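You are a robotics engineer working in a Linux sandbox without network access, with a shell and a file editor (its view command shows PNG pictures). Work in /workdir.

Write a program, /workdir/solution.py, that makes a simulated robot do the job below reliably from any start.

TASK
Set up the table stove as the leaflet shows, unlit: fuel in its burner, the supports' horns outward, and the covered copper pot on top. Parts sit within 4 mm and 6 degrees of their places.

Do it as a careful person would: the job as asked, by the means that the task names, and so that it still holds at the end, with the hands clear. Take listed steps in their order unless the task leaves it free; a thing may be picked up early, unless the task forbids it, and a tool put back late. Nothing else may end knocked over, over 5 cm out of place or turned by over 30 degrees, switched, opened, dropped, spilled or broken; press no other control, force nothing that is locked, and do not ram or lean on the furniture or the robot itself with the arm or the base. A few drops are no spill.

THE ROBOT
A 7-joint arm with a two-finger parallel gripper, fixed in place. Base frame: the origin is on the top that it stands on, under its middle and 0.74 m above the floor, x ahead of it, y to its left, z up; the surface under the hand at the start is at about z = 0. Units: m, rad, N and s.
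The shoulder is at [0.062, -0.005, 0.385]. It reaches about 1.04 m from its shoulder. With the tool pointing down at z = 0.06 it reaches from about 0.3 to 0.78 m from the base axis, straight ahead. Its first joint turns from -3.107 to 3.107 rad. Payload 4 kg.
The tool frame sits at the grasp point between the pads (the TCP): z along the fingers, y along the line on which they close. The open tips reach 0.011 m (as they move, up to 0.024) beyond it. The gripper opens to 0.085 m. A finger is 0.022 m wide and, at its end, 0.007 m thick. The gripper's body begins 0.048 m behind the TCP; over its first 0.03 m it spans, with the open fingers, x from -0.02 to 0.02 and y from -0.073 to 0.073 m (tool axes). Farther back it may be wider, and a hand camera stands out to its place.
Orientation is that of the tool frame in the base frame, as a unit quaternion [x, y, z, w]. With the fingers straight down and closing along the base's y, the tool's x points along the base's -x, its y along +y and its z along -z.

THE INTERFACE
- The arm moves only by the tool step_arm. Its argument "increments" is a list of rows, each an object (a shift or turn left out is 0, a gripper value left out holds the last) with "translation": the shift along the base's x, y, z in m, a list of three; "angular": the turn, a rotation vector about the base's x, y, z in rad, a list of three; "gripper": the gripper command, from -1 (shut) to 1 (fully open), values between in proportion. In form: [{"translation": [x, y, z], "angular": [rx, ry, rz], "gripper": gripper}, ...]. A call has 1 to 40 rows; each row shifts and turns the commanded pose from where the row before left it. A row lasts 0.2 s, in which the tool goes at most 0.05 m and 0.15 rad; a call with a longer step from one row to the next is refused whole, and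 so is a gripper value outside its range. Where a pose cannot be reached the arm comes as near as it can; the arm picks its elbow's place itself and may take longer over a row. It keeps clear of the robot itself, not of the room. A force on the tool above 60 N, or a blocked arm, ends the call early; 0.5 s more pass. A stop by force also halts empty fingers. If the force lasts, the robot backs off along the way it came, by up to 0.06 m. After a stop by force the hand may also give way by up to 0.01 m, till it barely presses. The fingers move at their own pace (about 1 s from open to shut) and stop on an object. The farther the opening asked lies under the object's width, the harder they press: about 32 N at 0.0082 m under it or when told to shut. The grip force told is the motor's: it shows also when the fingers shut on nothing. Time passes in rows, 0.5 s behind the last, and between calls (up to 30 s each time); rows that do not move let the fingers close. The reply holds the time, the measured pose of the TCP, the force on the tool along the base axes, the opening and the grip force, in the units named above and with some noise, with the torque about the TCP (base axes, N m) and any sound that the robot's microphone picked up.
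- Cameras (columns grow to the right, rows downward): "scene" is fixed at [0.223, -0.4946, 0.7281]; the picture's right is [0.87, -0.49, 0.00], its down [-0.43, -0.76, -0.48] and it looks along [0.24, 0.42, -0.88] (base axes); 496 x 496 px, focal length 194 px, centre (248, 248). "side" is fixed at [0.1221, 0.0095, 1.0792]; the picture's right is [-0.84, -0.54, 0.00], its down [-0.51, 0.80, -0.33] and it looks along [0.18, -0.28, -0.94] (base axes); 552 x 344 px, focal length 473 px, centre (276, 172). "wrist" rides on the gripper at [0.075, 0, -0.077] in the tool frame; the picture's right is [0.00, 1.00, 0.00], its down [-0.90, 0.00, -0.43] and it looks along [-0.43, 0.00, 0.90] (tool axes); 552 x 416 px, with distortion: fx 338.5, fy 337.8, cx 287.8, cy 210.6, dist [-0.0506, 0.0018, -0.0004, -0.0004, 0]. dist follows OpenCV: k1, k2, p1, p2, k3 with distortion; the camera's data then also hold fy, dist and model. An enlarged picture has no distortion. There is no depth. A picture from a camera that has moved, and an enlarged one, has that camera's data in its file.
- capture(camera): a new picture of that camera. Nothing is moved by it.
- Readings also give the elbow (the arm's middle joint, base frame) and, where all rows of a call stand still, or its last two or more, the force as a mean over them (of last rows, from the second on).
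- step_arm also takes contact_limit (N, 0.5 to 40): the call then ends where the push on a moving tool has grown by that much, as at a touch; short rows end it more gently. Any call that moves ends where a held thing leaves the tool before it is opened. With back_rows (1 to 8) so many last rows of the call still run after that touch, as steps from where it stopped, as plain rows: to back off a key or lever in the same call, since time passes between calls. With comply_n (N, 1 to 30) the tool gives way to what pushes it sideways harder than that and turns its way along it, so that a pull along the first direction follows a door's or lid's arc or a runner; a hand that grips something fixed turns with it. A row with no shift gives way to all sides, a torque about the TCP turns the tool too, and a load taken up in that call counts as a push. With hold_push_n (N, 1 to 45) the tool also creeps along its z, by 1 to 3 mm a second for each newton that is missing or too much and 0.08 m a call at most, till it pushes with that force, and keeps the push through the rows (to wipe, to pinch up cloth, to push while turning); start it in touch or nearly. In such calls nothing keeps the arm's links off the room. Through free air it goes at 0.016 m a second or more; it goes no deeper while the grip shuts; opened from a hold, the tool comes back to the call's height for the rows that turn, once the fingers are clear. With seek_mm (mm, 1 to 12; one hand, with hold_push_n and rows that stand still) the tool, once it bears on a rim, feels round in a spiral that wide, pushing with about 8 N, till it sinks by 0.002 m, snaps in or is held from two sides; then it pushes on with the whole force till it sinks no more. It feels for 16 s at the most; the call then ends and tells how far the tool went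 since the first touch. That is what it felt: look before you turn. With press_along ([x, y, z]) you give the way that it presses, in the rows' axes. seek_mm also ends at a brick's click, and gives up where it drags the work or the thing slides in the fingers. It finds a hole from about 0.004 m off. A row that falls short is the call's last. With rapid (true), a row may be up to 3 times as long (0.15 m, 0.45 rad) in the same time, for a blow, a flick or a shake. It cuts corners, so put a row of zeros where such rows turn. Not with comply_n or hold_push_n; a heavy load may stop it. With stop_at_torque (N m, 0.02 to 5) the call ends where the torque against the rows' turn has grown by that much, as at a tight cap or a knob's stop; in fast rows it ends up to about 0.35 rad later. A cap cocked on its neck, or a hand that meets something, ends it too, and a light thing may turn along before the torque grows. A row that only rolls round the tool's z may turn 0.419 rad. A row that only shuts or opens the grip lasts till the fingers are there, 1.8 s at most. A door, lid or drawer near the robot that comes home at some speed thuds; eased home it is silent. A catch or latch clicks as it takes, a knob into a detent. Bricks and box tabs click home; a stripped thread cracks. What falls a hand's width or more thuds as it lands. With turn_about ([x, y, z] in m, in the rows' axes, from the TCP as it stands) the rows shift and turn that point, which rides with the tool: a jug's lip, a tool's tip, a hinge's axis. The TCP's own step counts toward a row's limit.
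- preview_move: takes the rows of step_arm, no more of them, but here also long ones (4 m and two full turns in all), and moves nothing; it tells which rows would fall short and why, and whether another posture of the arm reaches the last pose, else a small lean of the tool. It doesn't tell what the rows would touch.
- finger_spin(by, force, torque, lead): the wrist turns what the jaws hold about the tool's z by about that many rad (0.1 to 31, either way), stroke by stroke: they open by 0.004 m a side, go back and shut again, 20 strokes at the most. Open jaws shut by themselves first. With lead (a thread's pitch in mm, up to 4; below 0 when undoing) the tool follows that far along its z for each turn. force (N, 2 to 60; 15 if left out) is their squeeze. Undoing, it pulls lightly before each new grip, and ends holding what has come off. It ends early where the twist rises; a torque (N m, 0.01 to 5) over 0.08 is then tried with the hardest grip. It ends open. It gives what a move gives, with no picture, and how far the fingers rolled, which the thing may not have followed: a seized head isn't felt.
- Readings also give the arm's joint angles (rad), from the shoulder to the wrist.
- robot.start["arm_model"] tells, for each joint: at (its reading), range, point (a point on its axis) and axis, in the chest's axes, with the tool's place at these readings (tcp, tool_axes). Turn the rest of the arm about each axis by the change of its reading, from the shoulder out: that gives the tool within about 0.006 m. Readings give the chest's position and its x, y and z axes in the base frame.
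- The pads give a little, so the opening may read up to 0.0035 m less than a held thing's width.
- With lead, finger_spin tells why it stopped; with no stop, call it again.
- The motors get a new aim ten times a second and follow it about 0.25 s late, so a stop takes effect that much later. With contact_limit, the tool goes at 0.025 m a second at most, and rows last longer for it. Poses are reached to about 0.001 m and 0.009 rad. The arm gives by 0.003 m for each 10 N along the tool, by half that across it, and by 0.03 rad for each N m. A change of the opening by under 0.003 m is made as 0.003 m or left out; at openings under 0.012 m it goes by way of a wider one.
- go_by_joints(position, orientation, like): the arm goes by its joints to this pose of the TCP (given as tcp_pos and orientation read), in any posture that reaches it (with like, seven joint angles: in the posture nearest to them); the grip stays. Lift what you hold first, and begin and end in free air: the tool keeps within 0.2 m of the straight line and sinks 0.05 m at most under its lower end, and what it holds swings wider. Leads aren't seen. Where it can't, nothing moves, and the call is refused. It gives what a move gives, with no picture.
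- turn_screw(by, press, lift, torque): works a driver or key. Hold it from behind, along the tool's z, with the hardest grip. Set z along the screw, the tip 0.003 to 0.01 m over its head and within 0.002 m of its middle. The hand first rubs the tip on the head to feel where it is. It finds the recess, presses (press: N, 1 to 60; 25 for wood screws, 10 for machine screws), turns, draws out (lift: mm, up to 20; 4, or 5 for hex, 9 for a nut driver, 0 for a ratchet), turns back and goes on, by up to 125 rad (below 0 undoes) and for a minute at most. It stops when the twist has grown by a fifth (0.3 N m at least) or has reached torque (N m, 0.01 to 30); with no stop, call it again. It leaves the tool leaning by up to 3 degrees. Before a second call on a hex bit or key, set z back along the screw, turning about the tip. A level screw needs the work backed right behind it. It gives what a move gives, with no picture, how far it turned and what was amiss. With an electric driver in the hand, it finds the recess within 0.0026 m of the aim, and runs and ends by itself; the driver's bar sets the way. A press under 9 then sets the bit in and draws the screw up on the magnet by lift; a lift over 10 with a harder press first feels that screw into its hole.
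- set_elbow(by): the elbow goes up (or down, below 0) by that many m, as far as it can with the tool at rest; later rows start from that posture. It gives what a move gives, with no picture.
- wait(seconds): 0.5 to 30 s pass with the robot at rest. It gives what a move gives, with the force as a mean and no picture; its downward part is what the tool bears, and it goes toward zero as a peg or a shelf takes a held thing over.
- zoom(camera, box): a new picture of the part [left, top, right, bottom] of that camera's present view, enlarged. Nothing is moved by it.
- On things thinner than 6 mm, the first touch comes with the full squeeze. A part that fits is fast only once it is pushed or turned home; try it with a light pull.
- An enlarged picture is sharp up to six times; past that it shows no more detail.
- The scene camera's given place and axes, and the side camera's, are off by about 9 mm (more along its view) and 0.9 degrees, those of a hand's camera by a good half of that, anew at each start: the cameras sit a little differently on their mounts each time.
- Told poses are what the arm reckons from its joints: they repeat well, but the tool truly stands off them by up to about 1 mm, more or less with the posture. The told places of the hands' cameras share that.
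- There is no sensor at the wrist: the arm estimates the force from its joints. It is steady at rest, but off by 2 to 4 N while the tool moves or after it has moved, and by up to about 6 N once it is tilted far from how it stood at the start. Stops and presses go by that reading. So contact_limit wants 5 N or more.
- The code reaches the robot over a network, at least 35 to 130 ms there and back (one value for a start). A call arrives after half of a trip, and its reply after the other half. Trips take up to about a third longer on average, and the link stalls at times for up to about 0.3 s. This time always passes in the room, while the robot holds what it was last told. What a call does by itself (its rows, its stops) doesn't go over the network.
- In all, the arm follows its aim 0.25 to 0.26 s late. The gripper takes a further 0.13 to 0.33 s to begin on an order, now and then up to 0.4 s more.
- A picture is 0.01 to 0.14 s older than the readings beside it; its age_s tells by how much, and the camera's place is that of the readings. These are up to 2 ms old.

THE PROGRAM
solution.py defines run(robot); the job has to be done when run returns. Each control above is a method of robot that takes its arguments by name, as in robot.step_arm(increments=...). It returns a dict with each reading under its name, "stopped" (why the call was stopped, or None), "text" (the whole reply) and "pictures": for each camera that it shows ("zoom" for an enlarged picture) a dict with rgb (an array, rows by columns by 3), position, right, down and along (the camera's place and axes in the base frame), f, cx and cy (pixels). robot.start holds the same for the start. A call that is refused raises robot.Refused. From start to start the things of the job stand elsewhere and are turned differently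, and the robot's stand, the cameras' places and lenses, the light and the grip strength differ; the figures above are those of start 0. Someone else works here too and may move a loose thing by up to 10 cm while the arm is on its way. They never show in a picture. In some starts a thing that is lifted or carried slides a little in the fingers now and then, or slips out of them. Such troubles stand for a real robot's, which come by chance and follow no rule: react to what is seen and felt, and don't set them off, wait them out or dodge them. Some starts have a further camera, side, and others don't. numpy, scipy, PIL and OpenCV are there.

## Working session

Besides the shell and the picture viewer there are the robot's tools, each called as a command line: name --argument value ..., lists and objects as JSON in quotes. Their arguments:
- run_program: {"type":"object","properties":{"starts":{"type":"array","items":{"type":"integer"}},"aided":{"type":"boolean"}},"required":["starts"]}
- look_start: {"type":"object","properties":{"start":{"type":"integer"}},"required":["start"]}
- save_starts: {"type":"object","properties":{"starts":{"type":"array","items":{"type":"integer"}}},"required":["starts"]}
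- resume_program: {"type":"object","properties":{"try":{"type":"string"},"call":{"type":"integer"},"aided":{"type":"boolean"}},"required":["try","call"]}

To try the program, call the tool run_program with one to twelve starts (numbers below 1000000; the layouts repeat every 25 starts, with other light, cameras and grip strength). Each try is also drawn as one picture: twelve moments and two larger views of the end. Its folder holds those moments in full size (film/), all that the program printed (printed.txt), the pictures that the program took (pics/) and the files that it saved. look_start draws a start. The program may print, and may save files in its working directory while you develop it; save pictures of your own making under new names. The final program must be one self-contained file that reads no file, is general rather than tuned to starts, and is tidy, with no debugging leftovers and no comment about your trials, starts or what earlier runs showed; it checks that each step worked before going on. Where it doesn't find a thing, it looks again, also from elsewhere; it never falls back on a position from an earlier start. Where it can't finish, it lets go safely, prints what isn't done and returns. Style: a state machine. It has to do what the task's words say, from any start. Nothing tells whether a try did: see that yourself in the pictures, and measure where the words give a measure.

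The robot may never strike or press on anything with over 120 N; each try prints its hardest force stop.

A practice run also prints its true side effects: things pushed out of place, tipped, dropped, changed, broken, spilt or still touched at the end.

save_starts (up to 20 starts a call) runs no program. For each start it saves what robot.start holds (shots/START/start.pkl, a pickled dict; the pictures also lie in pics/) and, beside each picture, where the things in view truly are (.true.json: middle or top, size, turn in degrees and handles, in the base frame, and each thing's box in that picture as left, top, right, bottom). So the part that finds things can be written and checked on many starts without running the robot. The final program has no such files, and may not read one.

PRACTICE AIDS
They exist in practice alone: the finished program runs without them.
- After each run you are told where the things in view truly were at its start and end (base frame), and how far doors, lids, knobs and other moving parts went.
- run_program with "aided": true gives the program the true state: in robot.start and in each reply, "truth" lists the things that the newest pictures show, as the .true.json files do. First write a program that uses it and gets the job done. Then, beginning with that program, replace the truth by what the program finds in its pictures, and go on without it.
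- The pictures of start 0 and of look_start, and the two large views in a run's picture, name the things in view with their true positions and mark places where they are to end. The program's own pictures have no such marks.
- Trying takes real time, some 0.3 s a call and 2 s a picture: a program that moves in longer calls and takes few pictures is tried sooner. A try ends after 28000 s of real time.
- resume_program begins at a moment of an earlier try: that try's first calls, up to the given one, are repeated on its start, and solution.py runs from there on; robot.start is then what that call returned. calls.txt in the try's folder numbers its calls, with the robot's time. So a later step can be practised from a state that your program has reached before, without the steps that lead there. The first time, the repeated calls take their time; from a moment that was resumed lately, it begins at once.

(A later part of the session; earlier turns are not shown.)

```bash
cd /workdir && cat src/d_vision.py
```

```text
# ---------------------------------------------------------------- pictures

# Each material's shades as (middle, spread) of log(red / green), log(blue / green) and log(green), less the table's.
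SHADES = {
    'table': [((0.0, 0.0, -0.1), (0.06, 0.07, 0.9))],
    'paper': [((0.14, 0.08, 0.2), (0.07, 0.09, 0.7))],
    'steel': [((0.14, 0.11, 0.1), (0.09, 0.11, 1.2)), ((0.06, 0.17, 0.1), (0.07, 0.1, 1.1))],
    'iron': [((0.17, 0.04, -0.8), (0.07, 0.09, 0.6)), ((0.24, -0.14, -1.35), (0.15, 0.17, 0.45))],
    'pink': [((0.57, 0.22, -0.3), (0.2, 0.15, 1.2))],
    'brass': [((0.33, -1.0, -0.4), (0.2, 0.6, 1.4))],
    'copper': [((0.59, -0.29, -0.5), (0.13, 0.15, 1.1)), ((0.85, -0.55, -1.3), (0.33, 0.35, 0.9))],
    'beech': [((0.40, -0.23, -0.4), (0.09, 0.14, 0.8))],
    'walnut': [((0.41, -0.05, -0.85), (0.16, 0.16, 0.55))],
}
TABLE_GREEN = (-0.15, -0.13, 4.8)
RAY_STEPS = np.concatenate([np.arange(1, 40, 1.5), 40 * 1.05 ** np.arange(44)])


def shades_of(rgb):
    logs = np.log(rgb + 4)
    return np.stack([logs[..., 0] - logs[..., 1], logs[..., 2] - logs[..., 1], logs[..., 1]], -1)


def table_shade(rgb, expected):
    """The shade of the green table top in a picture; the expected one where too little of it shows."""
    shades = shades_of(cv2.blur(rgb, (5, 5)))[::3, ::3].reshape(-1, 3)
    shade = np.float32(expected)
    for tolerance in (0.08, 0.06, 0.05):
        near = (length(shades[:, :2] - shade[:2]) < tolerance) & (shades[:, 2] > expected[2] - 1)
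        if near.mean() > 0.08:
            shade = np.median(shades[near], 0)
    return shade


class View:
    """One picture, with the camera's pose and, for the hand's camera, the fingers' place at that time."""

    def __init__(self, picture, table, mount=np.eye(4), tool=None, width=OPEN):
        self.rgb = cv2.GaussianBlur(picture['rgb'].astype(np.float32), (0, 0), 0.7)
        self.size = np.array(self.rgb.shape[1::-1])
        self.focal = np.array([picture['f'], picture.get('fy', picture['f'])])
        self.centre = np.array([picture['cx'], picture['cy']]) - 0.5
        self.bend = picture.get('dist', np.zeros(5))
        axes = np.stack([picture[name] for name in ('right', 'down', 'along')], 1)
        self.told = at(*np.multiply(picture['position'], 1000)) @ turn(*Rotation.from_matrix(axes).as_rotvec())
        self.pose, self.tool, self.width = self.told @ mount, tool, width
        self.table = table_shade(self.rgb, table)
        self.grain = max(float(np.median(length(self.rgb[:, 1:] - self.rgb[:, :-1]))), 1.1)
        self.maps = {}

    @property
    def eye(self):
        return self.pose[:3, 3]

    def pixels(self, points, pose=None):
        seen = apply(inverse(self.pose if pose is None else pose), points)
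        depth = np.maximum(seen[..., 2], 1)
        x, y = np.clip(seen[..., 0] / depth, -1.6, 1.6), np.clip(seen[..., 1] / depth, -1.6, 1.6)
        k1, k2, p1, p2, _ = self.bend
        square = x * x + y * y
        gain = 1 + square * (k1 + k2 * square) + 2 * (p2 * x + p1 * y)
        return np.stack([x * gain + p2 * square, y * gain + p1 * square], -1) * self.focal + self.centre

    def frames(self, pixels):
        return ((pixels >= 3) & (pixels < self.size - 4)).all(-1)

    def pixel_size(self, point):
        return length(point - self.eye) / self.focal[0]

    def shows(self, points, things):
        """Which points lie in the picture, hidden neither by these things nor by the fingers."""
        shown = self.frames(self.pixels(points))
        start = points[shown]
        way, far = unit(self.eye - start), length(self.eye - start)
        free = np.ones(len(start), bool)
        for thing in things:
            foot = np.clip(((thing.middle - start) * way).sum(1), 0, far)
            near = np.flatnonzero(free & (length(start + foot[:, None] * way - thing.middle) < thing.shape.reach + 2))
            steps = RAY_STEPS[RAY_STEPS < foot[near].max(initial=0) + thing.shape.reach]
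            steps = np.minimum(steps, far[near, None] - 40)
            gaps = thing.distance(start[near, None] + way[near, None] * steps[..., None])
            free[near] = (gaps > np.minimum(0.04 * steps, 1.5) - 0.35).all(1)
        if self.tool is not None:
            steps = np.minimum(np.arange(45, 140, 3), far[:, None])
            rays = apply(inverse(self.tool), self.eye - way[:, None] * steps[..., None])
            free &= finger_distance(rays, self.width).min(1, initial=np.inf) > 1.5
        shown[shown] = free
        return shown

    def sample(self, image, pixels):
        pixels = pixels.astype(np.float32)
        if not pixels.size:
            return np.zeros(pixels.shape[:-1] + image.shape[2:])
        return cv2.remap(image, pixels[..., 0], pixels[..., 1], cv2.INTER_LINEAR, borderMode=cv2.BORDER_REPLICATE)

    def likeness(self, material):
        """How much each pixel looks like the material, from 0 to 1."""
        if material not in self.maps:
            shades = shades_of(cv2.GaussianBlur(self.rgb, (0, 0), 0.8)) - self.table
            apart = np.min([(((shades - np.float32(middle)) / np.float32(spread)) ** 2).sum(-1)
                            for middle, spread in SHADES[material]], 0)
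            self.maps[material] = 1 / (1 + np.minimum(apart, 100) ** 3)
        return self.maps[material]

    def edginess(self, slack):
        """How clear an edge lies within `slack` pixels of each pixel, for eight directions laid side by side."""
        if slack not in self.maps:
            across, down = (cv2.Sobel(self.rgb, -1, dx, dy, scale=1 / 8) for dx, dy in ((1, 0), (0, 1)))
            slopes = np.array([length(across * np.float32(np.cos(a)) + down * np.float32(np.sin(a)))
                               for a in np.arange(8) * np.pi / 8])
            clear = np.maximum(slopes - 1.5 * np.roll(slopes, 4, 0), 0) / (slopes + 2 * self.grain)
            spread = np.ones((slack + 1, slack + 1), np.uint8)
            self.maps[slack] = np.hstack([cv2.GaussianBlur(cv2.dilate(layer, spread), (0, 0), slack / 2) for layer in clear])
        return self.maps[slack]

    def edge_points(self, thing, others):
        """Visible points on a thing's edges: their places, their normals in the picture and their weights."""
        step = 5 * max(1, thing.shape.radius / 60) * self.pixel_size(thing.middle)
        edges = carry_edges(thing.pose, thing.shape.edges(apply(inverse(thing.pose), self.eye), step))
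        edges = edges[self.shows(edges[:, :3], [thing, *others])]
        along = self.pixels(edges[:, :3] + edges[:, 3:] / 2) - self.pixels(edges[:, :3] - edges[:, 3:] / 2)
        return edges[:, :3], unit(along)[:, ::-1] * [1, -1], np.minimum(length(along) / 5, 1)

    def match(self, points, normals, window):
        """For each edge point the likeliest edge in the picture along its normal: how far off, and how surely one."""
        steps = np.arange(-window - 1, window + 1.01, 0.5)
        line = self.pixels(points)[:, None] + steps[:, None] * normals[:, None]
        along = (normals[:, ::-1] * [1, -1])[:, None]
        profile = sum(self.sample(self.rgb, line + k * along) for k in (-2, -1, 0, 1, 2)) / 5
        slope = length(profile[:, 2:] - profile[:, :-2])
        before, here, after, steps = slope[:, :-2], slope[:, 1:-1], slope[:, 2:], steps[2:-2]
        appeal = np.sqrt(here) * np.exp(-0.5 * (steps / (0.6 * window)) ** 2) * ((here > before) & (here >= after))
        best = np.arange(len(points)), appeal.argmax(1)
        fraction = (before[best] - after[best]) / np.minimum(before[best] - 2 * here[best] + after[best], -1e-6)
        sureness = np.clip(here[best] / self.grain / 2 - 0.5, 0, 1) * (appeal[best] > 0)
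        return steps[best[1]] + 0.25 * np.clip(fraction, -1, 1), sureness

    def correspondences(self, thing, others, window):
        points, normals, weights = self.edge_points(thing, others)
        away, sureness = self.match(points, normals, window)
        return points, normals, self.pixels(points) + away[:, None] * normals, weights * sureness

    def patches(self, thing, others):
        """Visible points on a thing's faces, by material, and on the ground close round it."""
        groups = [(material, apply(thing.pose, skin)) for material, skin in thing.shape.skins]
        groups = [(material, points[thing.distance(points + 2 * unit(self.eye - points)) > 1]) for material, points in groups]
        corners = apply(thing.pose, thing.shape.outline)
        ground = corners + unit((corners - thing.middle) * [1, 1, 0]) * max(5, thing.shape.reach / 8)
        ground[:, 2] = corners[:, 2].min() + 0.5
        groups.append((None, ground))
        shown = self.shows(np.vstack([points for _, points in groups]), [thing, *others])
        shown = np.split(shown, np.cumsum([len(points) for _, points in groups]))
        return [(material, points[mask]) for (material, points), mask in zip(groups, shown)]

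    def colour_match(self, thing, others, shifts=np.zeros((1, 3))):
        """For each shift of the thing: how far its faces have their colour, and how far the ground round it has, too."""
        *faces, (_, ground) = self.patches(thing, others)
        inside = np.hstack([self.sample(self.likeness(material), self.pixels(points + shifts[:, None]))
                            for material, points in faces])
        outside = self.sample(self.likeness(thing.shape.material), self.pixels(ground + shifts[:, None]))
        return inside.sum(1) / (inside.shape[1] + 3), outside.sum(1) / (outside.shape[1] + 3)

    def edge_match(self, thing, others):
        """The share of a thing's visible edges that the picture has."""
        points, normals, weights = self.edge_points(thing, others)
        away, sureness = self.match(points, normals, 2.5)
        return (weights * sureness / (1 + (away / 1.2) ** 4)).sum() / (weights.sum() + 3)

    def share_in_sight(self, thing, others):
        corners = apply(thing.pose, thing.shape.outline)
        return self.shows(corners + [0, 0, 1], others).mean()


# ---------------------------------------------------------------- fitting shapes to pictures

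def robust_solve(misses, weights, start, spread, scale):
    """The parameters, in units of their expected `spread` about zero, that make the misses (pixels) small."""
    spread, scaled = np.asarray(spread, float), np.array(start, float)
    free = np.flatnonzero(spread)
    for _ in range(4):
        miss = misses(scaled * spread)
        slopes = np.stack([(misses((scaled + 1e-3 * np.eye(len(spread))[k]) * spread) - miss) / 1e-3 for k in free], 1)
        trust = weights / (1 + (miss / scale) ** 2) ** 2 / (4 * scale ** 2)
        scaled[free] -= np.linalg.solve(slopes.T @ (slopes * trust[:, None]) + np.eye(len(free)),
                                        slopes.T @ (miss * trust) + scaled[free])
    return scaled


def fit(views, thing, others, pivot, spread, windows=(6, 4, 2.5, 2)):
    """Moves a thing, in the axes of `pivot` and by about `spread`, till its edges lie on those in the views."""
    own, scaled = inverse(pivot) @ thing.pose, np.zeros(6)
    for window in windows:
        found = [view.correspondences(thing, others, window) for view in views]
        local = [apply(own @ inverse(thing.pose), points) for points, *_ in found]

        def misses(six):
            moved = pivot @ offset(six)
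            return np.concatenate([((view.pixels(apply(moved, points)) - goals) * normals).sum(1)
                                   for view, points, (_, normals, goals, _) in zip(views, local, found)])

        scaled = robust_solve(misses, np.concatenate([f[3] for f in found]), scaled, spread, window / 3)
        thing.pose = pivot @ offset(scaled * spread) @ own
    return thing


def calibrate(views, base, others, mount):
    """Refines the camera's mount and the base's place together, from views of the base from several sides."""
    spread = np.array([5, 5, 15, 0.01, 0.01, 0.01, 10, 10, 0, 0, 0, 0.1])
    first, scaled = base.pose, np.zeros(12)
    for window in (3, 2.5, 2, 2):
        found = [view.correspondences(base, others, window) for view in views]
        local = [apply(inverse(base.pose), points) for points, *_ in found]

        def misses(both):
            camera, place = mount @ offset(both[:6]), first @ offset(both[6:])
            return np.concatenate([((view.pixels(apply(place, points), view.told @ camera) - goals) * normals).sum(1)
                                   for view, points, (_, normals, goals, _) in zip(views, local, found)])

        for scale in (8, 3, window / 3):
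            scaled = robust_solve(misses, np.concatenate([f[3] for f in found]), scaled, spread, scale)
        base.pose = first @ offset((scaled * spread)[6:])
        for view in views:
            view.pose = view.told @ mount @ offset((scaled * spread)[:6])
    return mount @ offset((scaled * spread)[:6])


def square_grid(half, step):
    steps = np.arange(-int(half / step), int(half / step) + 1) * step
    return np.stack(np.broadcast_arrays(steps[:, None], steps, 0.0), -1)


def candidates(view, thing, centre, reach, count):
    """The spots within reach of the centre where a patch of the thing's colour and size lies, best first."""
    shape, cell = thing.shape, max(thing.shape.reach / 12, 3)
    faces = apply(thing.pose, shape.skins[0][1]) - thing.middle * [1, 1, 0]
    faces = faces[thing.distance(faces + thing.middle * [1, 1, 0] + [0, 0, 2]) > 1]
    radii = length(square_grid(1.25 * shape.reach + 2 * cell, cell))
    inner = np.histogram(length(faces[:, :2]), np.arange(0, radii.max() + 2 * cell, cell))[0]
    inner = cv2.blur((inner / (np.arange(len(inner)) + 0.5))[(radii / cell).astype(int)], (2, 2))
    outer = 1.0 * ((inner < 0.05 * inner.max()) & (radii < 1.25 * length(faces[:, :2]).max() + 2 * cell))
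    spots = square_grid(reach + shape.reach, cell) + [*centre[:2], faces[:, 2].mean()]
    pixels = view.pixels(spots)
    colour = np.where(view.frames(pixels), view.sample(view.likeness(shape.material), pixels), 0.2)
    appeal = cv2.filter2D(colour, -1, inner / inner.sum() - outer / outer.sum())
    appeal[length(spots[..., :2] - centre[:2]) > reach] = 0
    found = []
    while len(found) < count and appeal.max() > 0.15:
        found.append(spots[np.unravel_index(appeal.argmax(), appeal.shape)] * [1, 1, 0])
        appeal[length(spots[..., :2] - found[-1][:2]) < 0.7 * shape.reach] = 0
    return found


def guesses(view, thing, others, spot, leeway, count):
    """The likeliest turns and places of a thing that rests as it does now, within `leeway` of the spot."""
    shape = thing.shape
    step = max(shape.reach / 12, 1.5 * view.pixel_size(spot))
    shifts = square_grid(leeway, step).reshape(-1, 3)
    edginess = view.edginess(2 if step < 3 * view.pixel_size(spot) else 4)
    period = shape.period if abs(thing.pose[2, 2]) > 0.99 else 2 * np.pi
    turns = np.arange(0, period + 1e-6, 1.5 * step / shape.reach)
    found = []
    for angle in turns:
        trial = Thing(shape, at(*spot) @ turn(z=angle) @ at(*-thing.middle[:2]) @ thing.pose)
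        points, normals, weights = view.edge_points(trial, others)
        layer = np.round(np.arctan2(normals[:, 1], normals[:, 0]) / (np.pi / 8)) % 8
        pixels = view.pixels(points + shifts[:, None])
        edges = view.sample(edginess, pixels + layer[:, None] * [view.size[0], 0]) * view.frames(pixels)
        inside, outside = view.colour_match(trial, others, shifts)
        scores = edges @ weights / (weights.sum() + 3) + inside - outside
        found.append((scores.max(), angle, at(*shifts[scores.argmax()]) @ trial.pose))
    best = []
    for _, angle, pose in sorted(found, key=lambda entry: -entry[0]):
        if len(best) < count and all(abs(wrap((angle - other) * 2 * np.pi / period)) > 1 for other, _ in best):
            best.append((angle, pose))
    return [pose for _, pose in best]


def settle(view, thing, others, leeway=6.0):
    """Slides and turns a resting thing onto its edges in the view. Tells how well it then matches, from 0 to 1."""
    widest = np.clip(leeway / view.pixel_size(thing.middle), 3, 14)
    turning = 0 if thing.shape.period == 0 and abs(thing.pose[2, 2]) > 0.99 else leeway / thing.shape.reach
    fit([view], thing, others, at(*thing.middle), [leeway, leeway, 0, 0, 0, turning], np.geomspace(widest, 2, 4))
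    return agreement(view, thing, others)


def agreement(view, thing, others):
    inside, _ = view.colour_match(thing, others)
    return view.edge_match(thing, others) * min(1.5 * inside[0], 1) * min(view.share_in_sight(thing, others) / 0.6, 1)


def detect(view, shape, rests, others, centre, reach):
    """Looks for a shape in one of its resting poses. Gives the best match: how good it is, and the thing."""
    best = 0, None
    for rest in rests:
        for spot in candidates(view, Thing(shape, rest), centre, reach, 3):
            for pose in guesses(view, Thing(shape, rest), others, spot, 0.4 * shape.reach, 2):
                thing = Thing(shape, pose)
                quality = settle(view, thing, others, max(shape.reach / 12, 3))
                if quality > best[0]:
                    best = quality, thing
            if best[0] > 0.7:
                break
    return best


def detect_leaflet(views, base):
    """The leaflet's board near the base: paper all over its face, and table before it and beside it."""
    foot, top = np.insert(LEAFLET.solids[0].outline[[0, 2]], 1, 0, 1)
    face = [foot + (top - foot) * up + (0, y, 0) for up in (0.03, 0.2, 0.45, 0.7, 0.97) for y in np.linspace(-202, 202, 7)]
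    around = [foot + (-10, y, 0) for y in np.linspace(-200, 200, 14)]
    around += [foot + (top - foot) * up + (0, y, 0) for up in np.linspace(0, 0.9, 7) for y in (-220, 220)]
    points, signs = np.array(face + around), np.repeat([1, -1], [len(face), len(around)])

    def best_of(origin, turns, shifts, blur):
        images = [cv2.blur(view.likeness('paper') - view.likeness('table'), (blur, blur)) for view in views]
        found = []
        for angle in turns:
            axes, scores = origin @ turn(z=angle), 0
            for view, image in zip(views, images):
                pixels = view.pixels(apply(axes, points + shifts[:, None]))
                scores = scores + (view.sample(image, pixels) * view.frames(pixels)) @ signs
            scores = scores * (apply(axes, shifts) @ axes[:3, 0] > 400)
            found.append((scores.max(), axes @ at(*shifts[scores.argmax()])))
        return max(found, key=lambda entry: entry[0])

    behind = square_grid(180, 15).reshape(-1, 3) * [1, 2, 0] + [360, 0, 0]
    _, pose = best_of(base.pose, np.arange(0, 360, 5) * DEG, behind, 15)
    _, pose = best_of(pose, np.arange(-8, 9, 2) * DEG, square_grid(40, 4).reshape(-1, 3) * [1, 3, 0], 7)
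    score, pose = best_of(pose, np.arange(-2, 3) * DEG, square_grid(12, 3).reshape(-1, 3), 5)
    return Thing(LEAFLET, pose) if score > 20 else None
```

```bash
cd /workdir && cat src/f_job.py
```

```text
# ---------------------------------------------------------------- the job

GOOD, FAIR = 0.55, 0.35
UPRIGHT = [np.eye(4)]


class Job:
    """The state machine. Each state is a method that returns the next one."""

    def __init__(self, robot):
        self.arm = Arm(robot)
        self.mount, self.table = np.eye(4), TABLE_GREEN
        self.camera = inverse(self.arm.pose) @ View(robot.start['pictures']['wrist'], self.table).told
        self.fixed_cameras = [name for name in robot.start['pictures'] if name != 'wrist']
        self.views = []
        self.fixtures = [Thing(STAND, np.eye(4))]
        self.stove = self.rack = None
        self.loose = {}
        self.full_slots, self.empty_slots = list(RACK_SLOTS), [0, 1, 2, 3]
        self.steps = list(STEPS)
        self.part = self.hold = self.goal = None
        self.setbacks = 0

    def run(self):
        state = self.survey
        while state:
            try:
                state = state()
            except (Trouble, self.arm.robot.Refused) as trouble:
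                print(f'{state.__name__}: {trouble}')
                self.setbacks += 1
                state = self.recover if self.setbacks <= 8 else None

    # ------------------------------------------------------------ what is known of the room

    @property
    def step(self):
        return self.steps[0]

    def things(self, *but):
        known = [*self.fixtures, self.stove, self.rack, *self.loose.values()]
        return [thing for thing in known if thing is not None and thing not in but]

    def others(self, thing):
        """All that may hide a thing, the part in the hand included."""
        held = [self.part] if self.hold is not None and thing is not self.part else []
        return self.things(thing) + held

    def tool_points(self):
        points = hand_points(round(self.arm.width))
        if self.hold is None:
            return points
        return np.vstack([points, apply(self.hold, self.step.shape.corners[::3])])

    # ------------------------------------------------------------ moving and looking

    def travel(self, goal):
        floor = 110 if self.hold is None else 72
        route = plan_route(self.arm, goal, self.tool_points(), self.things(), floor)
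        if route is None:
            raise Trouble('no clear way')
        for pose in route:
            self.arm.swing(pose)

    def slide(self, goal, **feeling):
        self.arm.slide(goal, **feeling)
        if self.arm.stopped:
            raise Trouble(self.arm.stopped)

    def look(self):
        view = View(self.arm.picture('wrist'), self.table, self.mount, self.arm.pose, self.arm.width)
        if not self.views:
            self.table = view.table
        self.views = self.views[-11:] + [view]
        if self.hold is not None:
            self.part.pose = self.arm.pose @ self.hold
        return view

    def look_at(self, target, distance, spin=None, tilt=25):
        """A picture of a point; `spin` asks for the camera's side, in degrees from straight outward."""
        options = []
        for own_spin, own_tilt in itertools.product(range(-150, 151, 30), (0, 12, 25, 38, 50)):
            turned = facing(azimuth(target) + own_spin * DEG, own_tilt * DEG)
            camera = turned @ self.camera
            pose = at(*(target - distance * (camera[:3, 2] - 0.08 * camera[:3, 1]) - camera[:3, 3])) @ turned
            joints = posture(pose)
            if joints is not None:
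                cost = 0.5 * np.abs(joints - self.arm.joints).max() if spin is None else abs(own_spin - spin) / 30
                options.append((cost + abs(own_tilt - tilt) / 12 + 2 * abs(joints[2]), pose))
        pose, _ = cheapest(options, lambda pose: tightness(clearance(apply(pose, self.tool_points()), self.things()), 30))
        if pose is None:
            raise Trouble('no place to look from')
        self.travel(pose)
        return self.look()

    def best_detection(self, views, shape, rests, centre, reach, but=None):
        found = [detect(view, shape, rests, self.things(but), centre, reach) for view in views]
        quality, thing = max(found, key=lambda entry: entry[0])
        return thing if quality > GOOD else None

    def confirm(self, view, thing):
        """Whether a resting thing is seen at or near its place, which is then corrected."""
        trial = Thing(thing.shape, thing.pose)
        if settle(view, trial, self.others(thing), 6) < GOOD:
            trial = self.best_detection([view], thing.shape, [thing.pose], thing.middle, 140, thing)
        if trial:
            thing.pose = trial.pose
        return trial is not None

    def review(self, view):
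        """Follows those things in the view that have been moved."""
        for thing in [self.rack, *self.loose.values()]:
            if thing and view.share_in_sight(thing, self.others(thing)) > 0.6:
                self.confirm(view, thing)

    # ------------------------------------------------------------ states

    def survey(self):
        """Finds the base, and looks over the table to both sides of it."""
        side = 90 * np.sign(self.arm.joints[6])
        views = [self.look_at(around_arm(450, azimuth(self.arm.pose[:3, 3])), 600, side)]
        centre = around_arm(400, azimuth(self.arm.pose[:3, 3]))
        for name in self.fixed_cameras:
            views.append(View(self.arm.picture(name), TABLE_GREEN))
        quality, base = max((detect(view, BASE, UPRIGHT, self.things(), centre, 600) for view in views), key=lambda e: e[0])
        if quality < FAIR:
            raise Trouble('the stove base is not to be seen')
        self.stove = base
        angles = azimuth(base.middle) + np.array([-0.6, 0, 0.6])
        for angle in angles if angles[1] > azimuth(centre) else angles[::-1]:
            self.look_at(around_arm(450, angle), 600, side)
        return self.measure

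    def measure(self):
        """Learns from the base how the camera truly sits on the hand, then finds the leaflet and the parts."""
        side = np.sign(self.arm.joints[6])
        base, close = self.stove, []
        for spin, tilt in ((90, 25), (30, 0), (-30, 25), (-120, 0)):
            view = self.look_at(base.middle, 270, side * spin, tilt)
            _, seen = detect(view, BASE, UPRIGHT, [], base.middle, 130)
            if seen is None:
                raise Trouble('the stove base is not where it was')
            seen.pose = seen.pose @ turn(z=np.round((heading(base.pose) - heading(seen.pose)) / (np.pi / 2)) * np.pi / 2)
            trials = [fit([view], Thing(BASE, at(*(lift * unit(view.eye - seen.middle))) @ seen.pose), [], at(*seen.middle),
                          [8, 8, 8, 0.01, 0.01, 0.04], (12, 8, 5, 3, 2)) for lift in (-16, 0, 16)]
            best = max(trials, key=lambda trial: view.edge_match(trial, []))
            if not close:
                base.pose = seen.pose
            view.pose = base.pose @ inverse(best.pose) @ view.pose
            close.append(view)
        self.mount = calibrate(close, base, [], self.mount)
        for view in self.views:
            view.pose = view.told @ self.mount
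        if min(view.edge_match(base, []) for view in close) < GOOD:
            self.mount = np.eye(4)
            raise Trouble('the views of the base disagree')
        leaflet = detect_leaflet(self.views, base)
        if leaflet is None:
            raise Trouble('the leaflet is not to be seen')
        self.fixtures += [leaflet, Thing(WALL, leaflet.pose)]
        base.pose = base.pose @ turn(z=np.round((heading(leaflet.pose) - heading(base.pose)) / (np.pi / 2)) * np.pi / 2)
        for shape in (POT, LID, RING, SPREADER, CUP, BLOCK):
            self.loose[shape] = self.best_detection(self.views, shape, UPRIGHT, base.middle, 620)
        self.rack = self.best_detection(self.views, rack_with(self.full_slots), UPRIGHT, base.middle, 450)
        return self.choose

    def choose(self):
        if not self.steps:
            return self.finish
        return self.pick if self.source() else self.find

    def source(self):
        """The thing that the step's part is, or stands in."""
        if self.step.shape is SUPPORT and SUPPORT not in self.loose:
            return self.rack
        return self.loose.get(self.step.shape)

    def find(self):
        raise Trouble(f'the {self.step.shape.name} is not to be seen')

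    def pick(self):
        step, source = self.step, self.source()
        slot = None
        if source is self.rack:
            slot = min(self.full_slots, key=lambda slot: length((source.pose @ slot)[:2, 3]))
        self.arm.grip(step.opening)
        for _ in range(4):
            part = Thing(step.shape, source.pose if slot is None else source.pose @ slot)
            grasp = self.plan_grasp(part)
            planned = part.pose @ grasp
            self.travel(planned @ at(z=-APPROACH))
            view = self.look()
            if not self.confirm(view, source):
                raise Trouble(f'the {step.shape.name} is not where it was')
            self.review(view)
            part.pose = source.pose if slot is None else source.pose @ slot
            if slot is not None:
                rest = Thing(rack_with([other for other in self.full_slots if other is not slot]), source.pose)
                fit([view], part, [rest], part.pose, [1, 1, 0, 0.015, 0.005, 0.015], (4, 3, 2))
            pose = part.pose @ grasp
            way = along_way(hand_points(round(step.opening)), pose @ at(z=-APPROACH), pose)
            if length(pose[:3, 3] - planned[:3, 3]) < 12 and length(rotation_of(pose @ inverse(planned))) < 0.15 \
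                    and clearance(way, self.things()).min() > 0.5:
                break
        else:
            raise Trouble('no steady sight of it')
        self.slide(pose @ at(z=-APPROACH + 15))
        self.slide(pose, pace=5, contact_limit=10)
        self.arm.grip(0)
        if abs(self.arm.width - step.width) > 3.5:
            raise Trouble(f'the fingers missed the {step.shape.name}')
        if slot is None:
            del self.loose[step.shape]
        else:
            self.full_slots = [other for other in self.full_slots if other is not slot]
            self.rack.shape = rest.shape
        self.part, self.hold = part, inverse(self.arm.pose) @ part.pose
        self.slide(at(z=35) @ self.arm.pose, pace=10)
        self.measure_hold(self.look())
        return self.place

    def plan_grasp(self, part):
        step, things = self.step, self.things()
        options = []
        for grasp in grasps(step):
            pose = part.pose @ grasp
            joints = posture(pose)
            if joints is not None and all(posture(p) is not None for p in (pose @ at(z=-APPROACH), at(z=60) @ pose)):
                options.append((awkwardness(pose, joints, self.arm.joints), (grasp, joints)))

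        def rate(option):
            pose = part.pose @ option[0]
            way = along_way(hand_points(round(step.opening)), pose @ at(z=-APPROACH), pose)
            if clearance(way, things).min() < 1.5:
                return np.inf
            cost = tightness(clearance(way + [0, 0, 0], self.things(self.source())).min(), 1.5)
            return cost + self.plan_place(inverse(option[0]), option[1], self.things(self.source()))[1]

        best, _ = cheapest(options, rate)
        if best is None:
            raise Trouble(f'no way to take the {step.shape.name}')
        return best[0]

    def seats(self):
        """The part's poses on the stove that will do."""
        lift = at(z=self.step.seat)
        if self.step.shape is SUPPORT:
            return [turn(z=k * np.pi / 2) @ at(SLOT_RADIUS) @ lift for k in self.empty_slots]
        return [turn(z=yaw * DEG) @ lift for yaw in ((90, 270) if self.step.shape is POT else range(0, 360, 15))]

    def plan_place(self, hold, joints_before, things):
        step, options = self.step, []
        for seat in self.seats():
            pose = self.stove.pose @ seat @ inverse(hold)
            joints = posture(pose)
            if joints is not None and all(posture(p) is not None for p in (pose @ at(z=-APPROACH), at(z=step.entry + 30) @ pose)):
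                options.append((awkwardness(pose, joints, joints_before), seat))

        def rate(seat):
            pose = at(z=step.drop) @ self.stove.pose @ seat @ inverse(hold)
            ways = [along_way(hand_points(round(step.width)), at(z=step.entry + 30) @ pose, pose),
                    along_way(hand_points(round(step.opening)), pose @ at(z=-APPROACH), pose)]
            return tightness(clearance(np.vstack(ways), things).min(), 1.0)

        return cheapest(options, rate)

    def measure_hold(self, view):
        """Fits the part in the hand; it may have slid or swung in the fingers."""
        part, others = self.part, self.others(self.part)
        grip = self.arm.pose @ at(z=tip_reach(self.arm.width) - 10)
        fit([view], part, others, grip, [1.5, 0.7, 1.5, 0.02, 0.04, 0.02], (8, 5, 3, 2))
        self.hold = inverse(self.arm.pose) @ part.pose

    def see_stove(self, view):
        seen = fit([view], Thing(self.stove.shape, self.stove.pose), self.others(self.stove), self.stove.pose @ at(z=PLATE_TOP),
                   [2, 2, 1, 0.004, 0.004, 0.01], (6, 4, 2.5, 2))
        return seen.pose

    def place(self):
        step = self.step
        seat, _ = self.plan_place(self.hold, self.arm.joints, self.things())
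        if seat is None:
            raise Trouble(f'no way to set the {step.shape.name} down')
        self.travel(at(z=step.entry + 28) @ self.stove.pose @ seat @ inverse(self.hold))
        target = self.stove.pose @ seat
        for height in (None, step.entry + 10):
            if height:
                self.line_up(at(z=height) @ target, 2 * step.play)
            view = self.look()
            self.measure_hold(view)
            target = self.see_stove(view) @ seat
        self.line_up(at(z=step.entry + 4) @ target, step.play)
        depth = -3.0
        if step.drop:
            tool = target @ inverse(self.hold)
            depth = next((z for z in np.arange(0, step.drop)
                          if clearance(apply(at(z=z) @ tool, hand_points(round(step.width))), self.things()) > 1.5), step.drop)
        self.arm.slide(at(z=depth - (self.arm.pose @ self.hold - target)[2, 3]) @ self.arm.pose, pace=3, contact_limit=7)
        short = (self.arm.pose @ self.hold - target)[2, 3] - max(depth, 0)
        if short > 2.5:
            raise Trouble(f'the {step.shape.name} stops {short:.0f} mm short')
        self.arm.grip(step.opening)
        self.hold, self.goal = None, seat
        self.slide(self.arm.pose @ at(z=-APPROACH))
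        return self.check

    def line_up(self, target, tolerance):
        """Brings the held part to a pose, correcting till its foot is within the tolerance sideways."""
        for _ in range(4):
            self.slide(target @ inverse(self.hold), pace=8)
            if length((self.arm.pose @ self.hold - target)[:2, 3]) < tolerance:
                return

    def check(self):
        step = self.step
        view = self.look()
        self.part.pose = self.stove.pose @ self.goal
        self.stove.shape = self.stove.shape.plus(step.shape, self.goal)
        if step.shape is SUPPORT:
            self.empty_slots.remove(round(heading(self.goal) / (np.pi / 2)) % 4)
        print(f'{step.shape.name}: in place')
        self.steps.pop(0)
        self.setbacks = 0
        return self.choose

    def recover(self):
        return None

    def finish(self):
        self.slide(at(z=60) @ self.arm.pose)
        print('The stove is set up.')


def run(robot):
    Job(robot).run()
```

View /workdir/v/a.png

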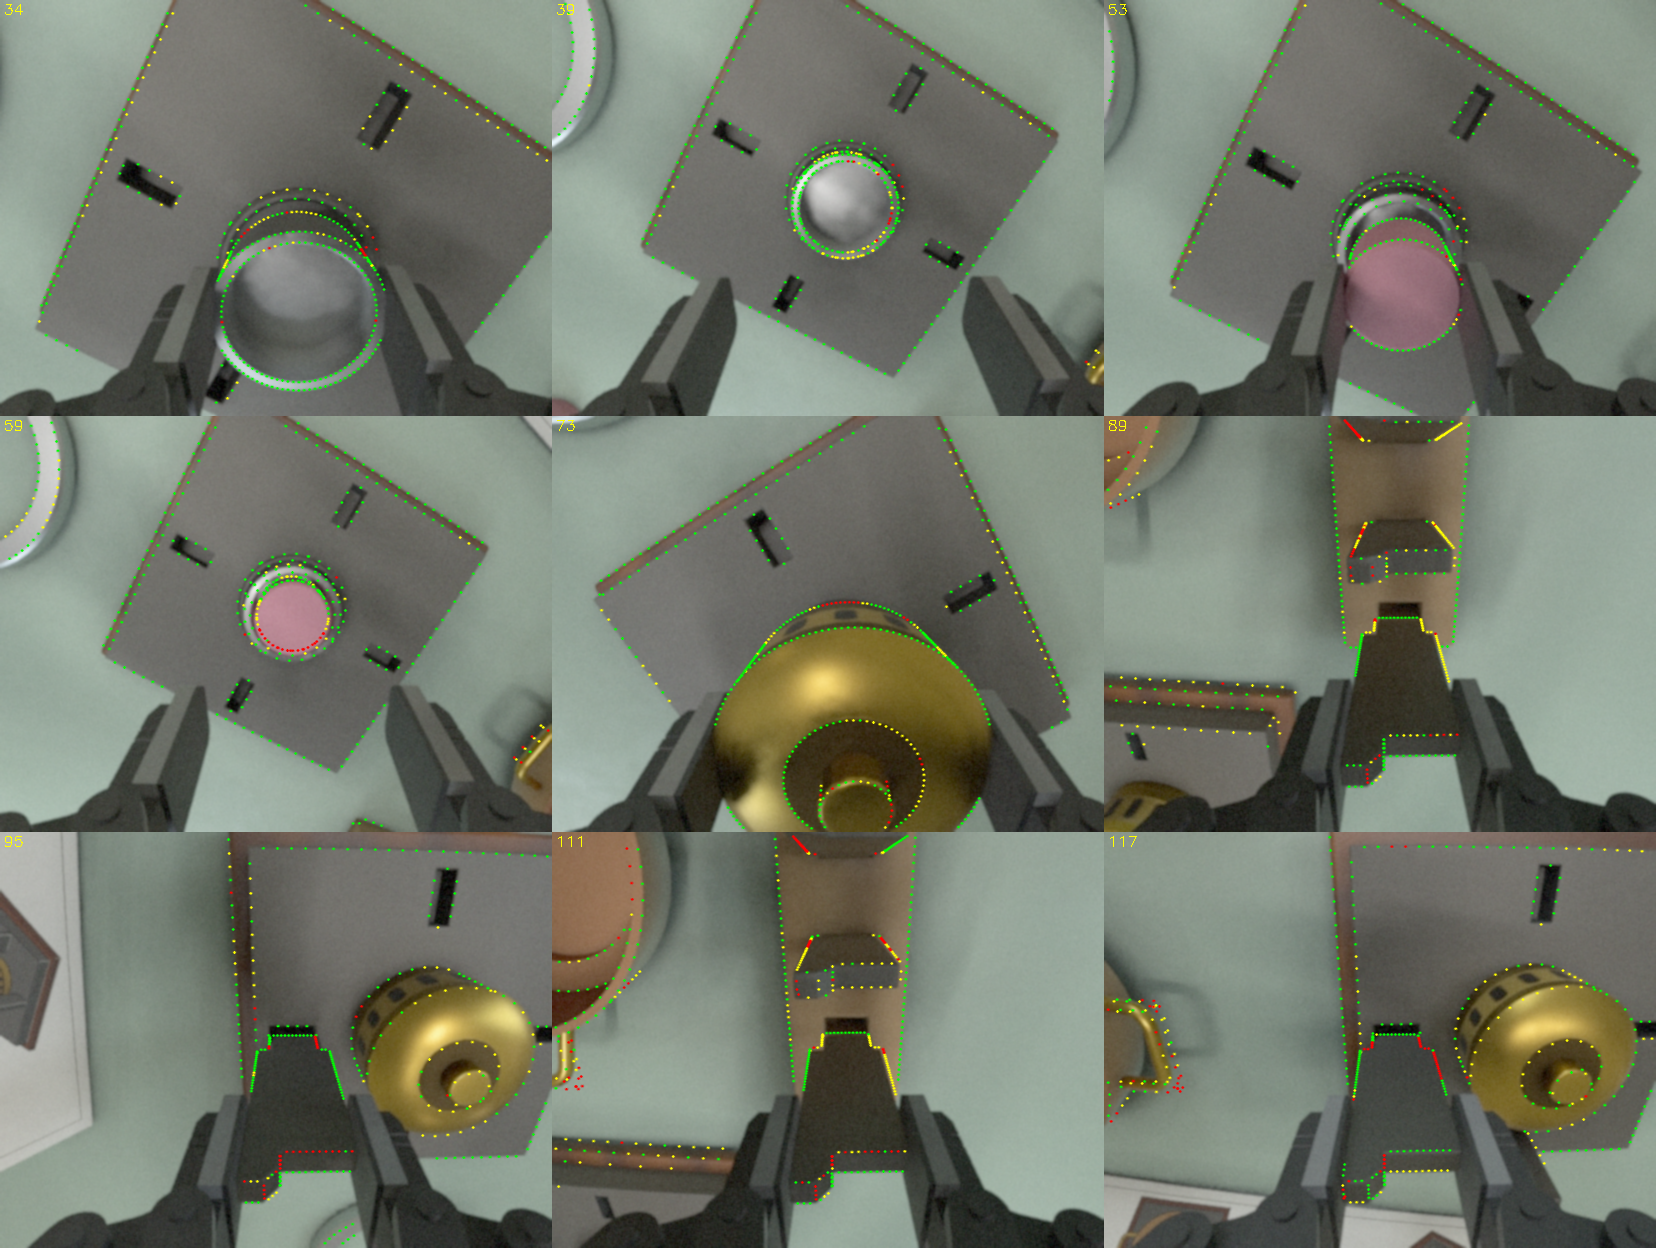

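```bash
cd /workdir && cat lg.py rp.py replay.py dv.py dims.py mont.py; ls runs runs/011_start2 runs/011_start2/film; cat runs/011_start2/printed.txt
```

```text
import pickle,sys,numpy as np
L=pickle.load(open(sys.argv[1]+'/log.pkl','rb'))
for i in eval('np.r_['+sys.argv[2]+']'):
    n,k,r=L[i]
    if 'increments' in k: rows=k['increments']; k=dict(k); k['increments']=(len(rows),(1000*np.sum([x.get('translation',[0,0,0]) for x in rows],0)).round(1).tolist(),rows[0].get('gripper'))
    if n=='go_by_joints': k=''
    print(i,n,k,r if isinstance(r,str) else {a:r[a] for a in('t','tcp_pos','force','torque','width','gripper_force') if a in r}, '' if isinstance(r,str) else (r.get('stopped') or '')[:40], '' if isinstance(r,str) or len(sys.argv)<4 else r.get('text'))
"rp.py RUN i,j,k [hooks]: replays a run with prog.py and draws the fitted things on these captures"
from dv import *
import prog, replay
def replay_run(run,wanted=(),strict=False,stop=True,k=1,gamma=1.7):
    log=pickle.load(open(run+'/log.pkl','rb')); F=replay.Fake(log,strict); ims={}
    class Spy:
        start=F.start; Refused=F.Refused; i=0
        def __getattr__(s,name):
            f=getattr(F,name)
            def call(**kw):
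                if F.i in wanted:
                    T=[t for t in job.things()+[job.part] if t is not None and t.shape not in (WALL,STAND,LEAFLET)]
                    ims[F.i]=draw(job.views[-1],T,k=k,gamma=gamma); cv2.putText(ims[F.i],str(F.i),(3,14),0,.5,(0,255,255))
                if wanted and stop and F.i>=max(wanted): raise replay.Diverged('done')
                return f(**kw)
            return call
    job=prog.Job(Spy())
    try: job.run()
    except replay.Diverged as e: print('replay ends:',e)
    return job,ims,log
if __name__=='__main__':
    W=[int(i) for i in eval('np.r_['+sys.argv[2]+']')]; k=int(sys.argv[3]) if len(sys.argv)>3 else 1
    job,ims,log=replay_run(sys.argv[1],W,k=k); mont(list(ims.values()),'v/a.png',3 if k==1 else 2,552*k*(10 if k==1 else 8)//10,416*k*(10 if k==1 else 8)//10)
"replay.py RUN_DIR: runs prog.py on the logged replies until the calls differ"
import pickle,sys,numpy as np
class Diverged(BaseException): pass
class Fake:
    class Refused(Exception): pass
    def __init__(s,log,strict=True): s.log=log; s.start=log[0][2]; s.i=0; s.strict=strict
    def __getattr__(s,name):
        def call(**kw):
            s.i+=1
            if s.i>=len(s.log): raise Diverged('end')
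            n,k,r=s.log[s.i]
            if n!=name: raise Diverged(f'{s.i} {n} {name}')
            if s.strict and name=='go_by_joints' and np.abs(np.subtract(k['position'],kw['position'])).max()>0.01: raise Diverged(f'{s.i} pos')
            if isinstance(r,str): raise s.Refused(r)
            return r
        return call
import pickle, time, sys
from prog import *
from mont import mont
np.set_printoptions(precision=2,suppress=True,linewidth=200)
FULL=rack_with(RACK_SLOTS)
SH={s.name:s for s in (BASE,CUP,BLOCK,SPREADER,SUPPORT,RING,POT,LID,RACK,LEAFLET)}
def tool_of(r):
    T=at(*np.multiply(r['tcp_pos'],1000)); T[:3,:3]=Rotation.from_quat(r['orientation']).as_matrix(); return T
def view_of(e,table=TABLE_GREEN,mount=np.eye(4)): return View(e['pic'],table,mount,tool_of(e['r']),1000*e['r']['width'])
def true_things(truths):
    out={}
    for tr in truths:
        for t in tr or []:
            if t['name'] in SH:
                c=np.multiply(t['centre'],1000); s=SH[t['name']]
                z=t['foot_top_z'][0]*1000
                if s is SUPPORT and abs(z-6.5)<1: z=6.5
                out[(t['name'],round(c[0]/8),round(c[1]/8))]=Thing(s,at(c[0],c[1],z)@turn(z=t['yaw']*DEG+(np.pi/2 if s in (LEAFLET,RACK) else 0)))
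    return list(out.values())
def draw(view,things,others=(),k=2,crop=None,gamma=1.5,match=True):
    im=(255*(np.clip(view.rgb[...,::-1],0,255)/255)**(1/gamma)).astype(np.uint8)
    im=cv2.resize(im,None,fx=k,fy=k,interpolation=cv2.INTER_CUBIC)
    E=[view.edge_points(t,[o for o in list(things)+list(others) if o is not t]) for t in things]; P=np.vstack([e[0] for e in E]); N=np.vstack([e[1] for e in E]); a,c=view.match(P,N,2.5); c=c*4; U=view.pixels(P)
    for u,n,a_,c_ in zip(U,N,a,c):
        col=(0,255,0) if c_>2 and abs(a_)<1 else (0,255,255) if c_>2 else (0,0,255)
        cv2.circle(im,tuple(np.round(((u+0.5)*k-0.5)*16).astype(int)),12,col,-1,cv2.LINE_AA,4)
    if crop is not None and len(U):
        m=((U.min(0)+U.max(0))/2*k).astype(int); h=int(max((U.max(0)-U.min(0)).max()/2*k+crop,20))
        im=im[max(m[1]-h,0):m[1]+h,max(m[0]-h,0):m[0]+h]
    return im
def dataset():
    "start -> (views, true things), with calibrated mounts"
    cal=pickle.load(open('cal.pkl','rb')); D={}
    for s in cal:
        f=f'runs/010_start{s}/log.pkl' if s>2 else 'runs/008_start2/log.pkl'
        L=pickle.load(open(f,'rb')); L=[e for e in L if e['tag'] in('base','survey','cup','block','spreader','ring','lid','pot')]
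        V=[]; table=view_of(L[0]).table
        for e in L:
            v=view_of(e,table); v.pose=v.told@cal[s][0]; v.tag=e['tag']; v.mount=cal[s][0]; v.truth=true_things([e['truth']]); V.append(v)
        T=true_things([e['truth'] for e in L])
        for t in T:
            if t.shape is BASE: t.pose=cal[s][1]
        D[s]=V,T
    return D
from dv import *
def tracked(view,build,p,pose,others,window,spacing=3):
    s=build(p); t=Thing(s,pose); eye=apply(inverse(pose),view.eye); step=spacing*view.pixel_size(t.middle)*max(1,s.radius/60)
    E=s.edges(eye,step); J=np.stack([(b.edges(eye,step)[:,:3]-E[:,:3])/1e-5 for b in build.d],2)
    P=apply(pose,E[:,:3]); ok=view.shows(P,[t,*others]); P=P[ok]; D=E[ok,3:]@pose[:3,:3].T
    N=unit(view.pixels(P+D)-view.pixels(P))[:,::-1]*[1,-1]; a,c=view.match(P,N,window)
    return E[ok,:3],J[ok],N,view.pixels(P)+a[:,None]*N,c
def refine(build,p,sig,groups,windows=(3,2.5,2,2,2),msig=(5,5,15,.01,.01,.01),psig=(10,10,0,0,0,.1)):
    "groups: dict(views,pose,mount,others)"
    p=np.array(p,float); sig=np.array(sig,float); n=len(p)
    for W in windows:
        build.d=[build(p+1e-5*np.eye(n)[k]) for k in range(n)]; S=build(p)
        def b2(q): return S
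        b2.d=build.d
        H=np.diag(1/sig**2); g=np.zeros(n); keep=[]; allr=[]
        for G in groups:
            F=[tracked(v,b2,p,G['pose'],G.get('others',[]),W) for v in G['views']]
            def res(x):
                return np.concatenate([((v.pixels(apply(G['pose']@offset(x[6:12]),E+J@x[12:]),v.told@G['mount']@offset(x[:6]))-Q)*N).sum(1) for v,(E,J,N,Q,w) in zip(G['views'],F)])
            x=np.zeros(12+n); r=res(x); A=np.stack([(res(x+1e-5*e)-r)/1e-5 for e in np.eye(12+n)],1)
            w=np.concatenate([f[4] for f in F])/(1+(r/(W/3))**2)**2
            h=A.T@(A*w[:,None]); b=A.T@(r*w); h[:12,:12]+=np.diag(1/np.maximum(np.r_[G.get('msig',msig),G.get('psig',psig)],1e-6)**2)
            K=np.linalg.inv(h[:12,:12]); H+=h[12:,12:]-h[12:,:12]@K@h[:12,12:]; g+=b[12:]-h[12:,:12]@K@b[:12]; keep.append((K,h,b)); allr.append(r)
        d=-np.linalg.solve(H,g); p+=d
        for G,(K,h,b) in zip(groups,keep):
            x=-K@(b[:12]+h[:12,12:]@d); G['mount']=G['mount']@offset(x[:6]); G['pose']=G['pose']@offset(x[6:])
            for v in G['views']: v.pose=v.told@G['mount']
    print(p,'\n+-',np.sqrt(np.diag(np.linalg.inv(H))),'med',np.median(abs(np.concatenate(allr))).round(3))
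    return p
import sys, cv2, numpy as np
def mont(files, out, cols=3, w=552, h=416, rot=False, gain=1.0):
    I=[]
    for f in files:
        im=cv2.imread(f) if isinstance(f,str) else f
        if rot: im=im[::-1,::-1].copy()
        s=min(w/im.shape[1],h/im.shape[0]); im=cv2.resize(im,None,fx=s,fy=s,interpolation=cv2.INTER_CUBIC if s>1 else cv2.INTER_AREA)
        c=np.zeros((h,w,3),np.uint8); c[:im.shape[0],:im.shape[1]]=im[:h,:w]
        if gain!=1: c=(255*(c/255.)**(1/gain)).astype(np.uint8)
        if isinstance(f,str): cv2.putText(c,f.split('/')[-1][:-4],(3,14),0,0.45,(0,255,255),1)
        I.append(c)
    while len(I)%cols: I.append(np.zeros_like(I[0]))
    cv2.imwrite(out,np.vstack([np.hstack(I[i:i+cols]) for i in range(0,len(I),cols)]))
if __name__=='__main__':
    import argparse
    a=argparse.ArgumentParser(); a.add_argument('files',nargs='+'); a.add_argument('-o',default='/workdir/v/a.png'); a.add_argument('-c',type=int,default=3); a.add_argument('-w',type=int,default=552); a.add_argument('-r',action='store_true'); a.add_argument('-g',type=float,default=1)
    a=a.parse_args(); mont(a.files,a.o,a.c,a.w,a.w*3//4,a.r,a.g)
runs:
003_start0
004_start0
005_start2
006_start2
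007_start2
008_start2
009_start5
010_start25
010_start26
010_start27
010_start28
010_start29
010_start30
010_start31
010_start32
010_start33
010_start34
010_start35
010_start36
011_start2

runs/011_start2:
calls.txt
film
film.png
log.pkl
pics
printed.txt
solution.py

runs/011_start2/film:
00_0s.png
01_12s.png
02_33s.png
03_71s.png
04_84s.png
05_106s.png
06_119s.png
07_139s.png
08_155s.png
09_183s.png
10_204s.png
11_219s.png
mount [-3.2, 0.7, 17.4, 0.3, 0.1, 0.4] missing [] False
#29 hold [0.2, -1.4, 0.5, 0.3, -0.7, 0.0] q 0.80 w 49.6
#32 hold [-0.0, 0.4, -0.7, -0.4, 0.3, -0.1] q 0.80 w 49.6
   stove [-0.2, 0.1, 0.4, -0.1, 0.0, -0.0] q 0.87
#33 lined [-0.7, -0.1, -0.1, 0.1, 0.1, -0.3]
#34 hold [0.3, 0.2, 0.1, 0.1, -0.2, 0.0] q 0.85 w 49.6
   stove [0.2, 0.2, 0.3, -0.1, 0.0, 0.0] q 0.90
#35 lined [0.4, -0.5, 0.1, -0.2, 0.1, 0.2]
#36 step_arm stopped: stopped in row 5: the force on the tool changed by as much as was asked; the commanded pose now lies on the row's line, as far along as the tool got 0.0491
fuel cup: in place
#48 hold [0.6, -0.3, -0.0, 0.4, -0.5, 0.1] q 0.81 w 36.8
#51 hold [0.9, -0.8, -1.4, -0.2, 0.1, -0.1] q 0.82 w 36.8
   stove [0.0, 0.2, 0.2, -0.1, 0.0, 0.0] q 0.91
#52 lined [-0.3, -0.2, 0.0, -0.1, 0.1, 0.2]
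#53 hold [-0.4, -0.1, -0.4, -0.3, 0.3, -0.1] q 0.84 w 36.8
   stove [-0.1, 0.0, 0.4, -0.1, 0.0, -0.0] q 0.90
#55 lined [0.0, 0.7, -0.2, 0.3, -0.5, 0.2]
fuel block: in place
#68 hold [-0.2, 0.7, -0.2, -0.4, 0.1, -0.1] q 0.76 w 69.2
#71 hold [-0.1, -0.4, 0.1, 0.2, -0.0, 0.0] q 0.76 w 69.2
   stove [0.0, 0.0, 0.2, -0.0, 0.1, 0.0] q 0.92
#72 lined [-0.6, 0.4, -0.4, -0.1, -0.1, 0.0]
#73 hold [-0.2, 0.2, -0.4, -0.2, -0.1, -0.0] q 0.74 w 69.2
   stove [0.0, 0.0, 0.5, -0.0, 0.1, 0.0] q 0.94
#77 lined [-0.8, -0.3, -0.5, 0.4, -0.2, 0.0]
#78 step_arm stopped: stopped in row 13: the force on the tool changed by as much as was asked; the commanded pose now lies on the row's line, as far along as the tool got 0.0692
flame spreader: in place
#89 hold [0.3, -0.8, 0.2, 0.1, -0.0, 0.4] q 0.58 w 32.1
#93 hold [-1.2, 0.1, 0.3, 0.4, -0.4, 0.3] q 0.63 w 32.1
   stove [-0.4, 0.0, -0.3, 0.2, 0.0, 0.0] q 0.88
#94 lined [0.5, 0.0, 0.4, -0.1, -0.2, 0.1]
#95 hold [-0.0, -0.0, 0.8, 0.1, 0.2, 0.1] q 0.62 w 32.1
   stove [-0.3, -0.1, -0.5, 0.2, 0.1, 0.0] q 0.84
#99 lined [-0.2, -0.3, 0.2, -0.2, 0.2, 0.0]
#100 step_arm stopped: stopped in row 8: the force on the tool changed by as much as was asked; the commanded pose now lies on the row's line, as far along as the tool got 0.0321
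pot support: in place
#111 hold [-0.4, 0.0, -0.3, 0.1, 0.2, 0.3] q 0.53 w 32.1
#115 hold [-0.1, 0.8, 0.9, 0.2, 0.2, 0.3] q 0.49 w 32.1
   stove [-0.3, 0.4, -0.3, 0.3, -0.1, -0.1] q 0.87
#116 lined [0.1, -0.4, 0.7, 0.3, -0.0, -0.4]
#117 hold [0.4, -0.3, -0.3, 0.7, -0.8, 0.0] q 0.61 w 32.1
   stove [-0.2, -0.0, -0.1, 0.3, -0.2, 0.0] q 0.85
#118 lined [-0.2, 0.1, -0.3, -0.2, 0.1, -0.2]
#119 step_arm stopped: stopped in row 7: the force on the tool changed by as much as was asked; the commanded pose now lies on the row's line, as far along as the tool got 0.0321
place: the pot support stops 5 mm short
calls 120 t 219.3 wall 252
```

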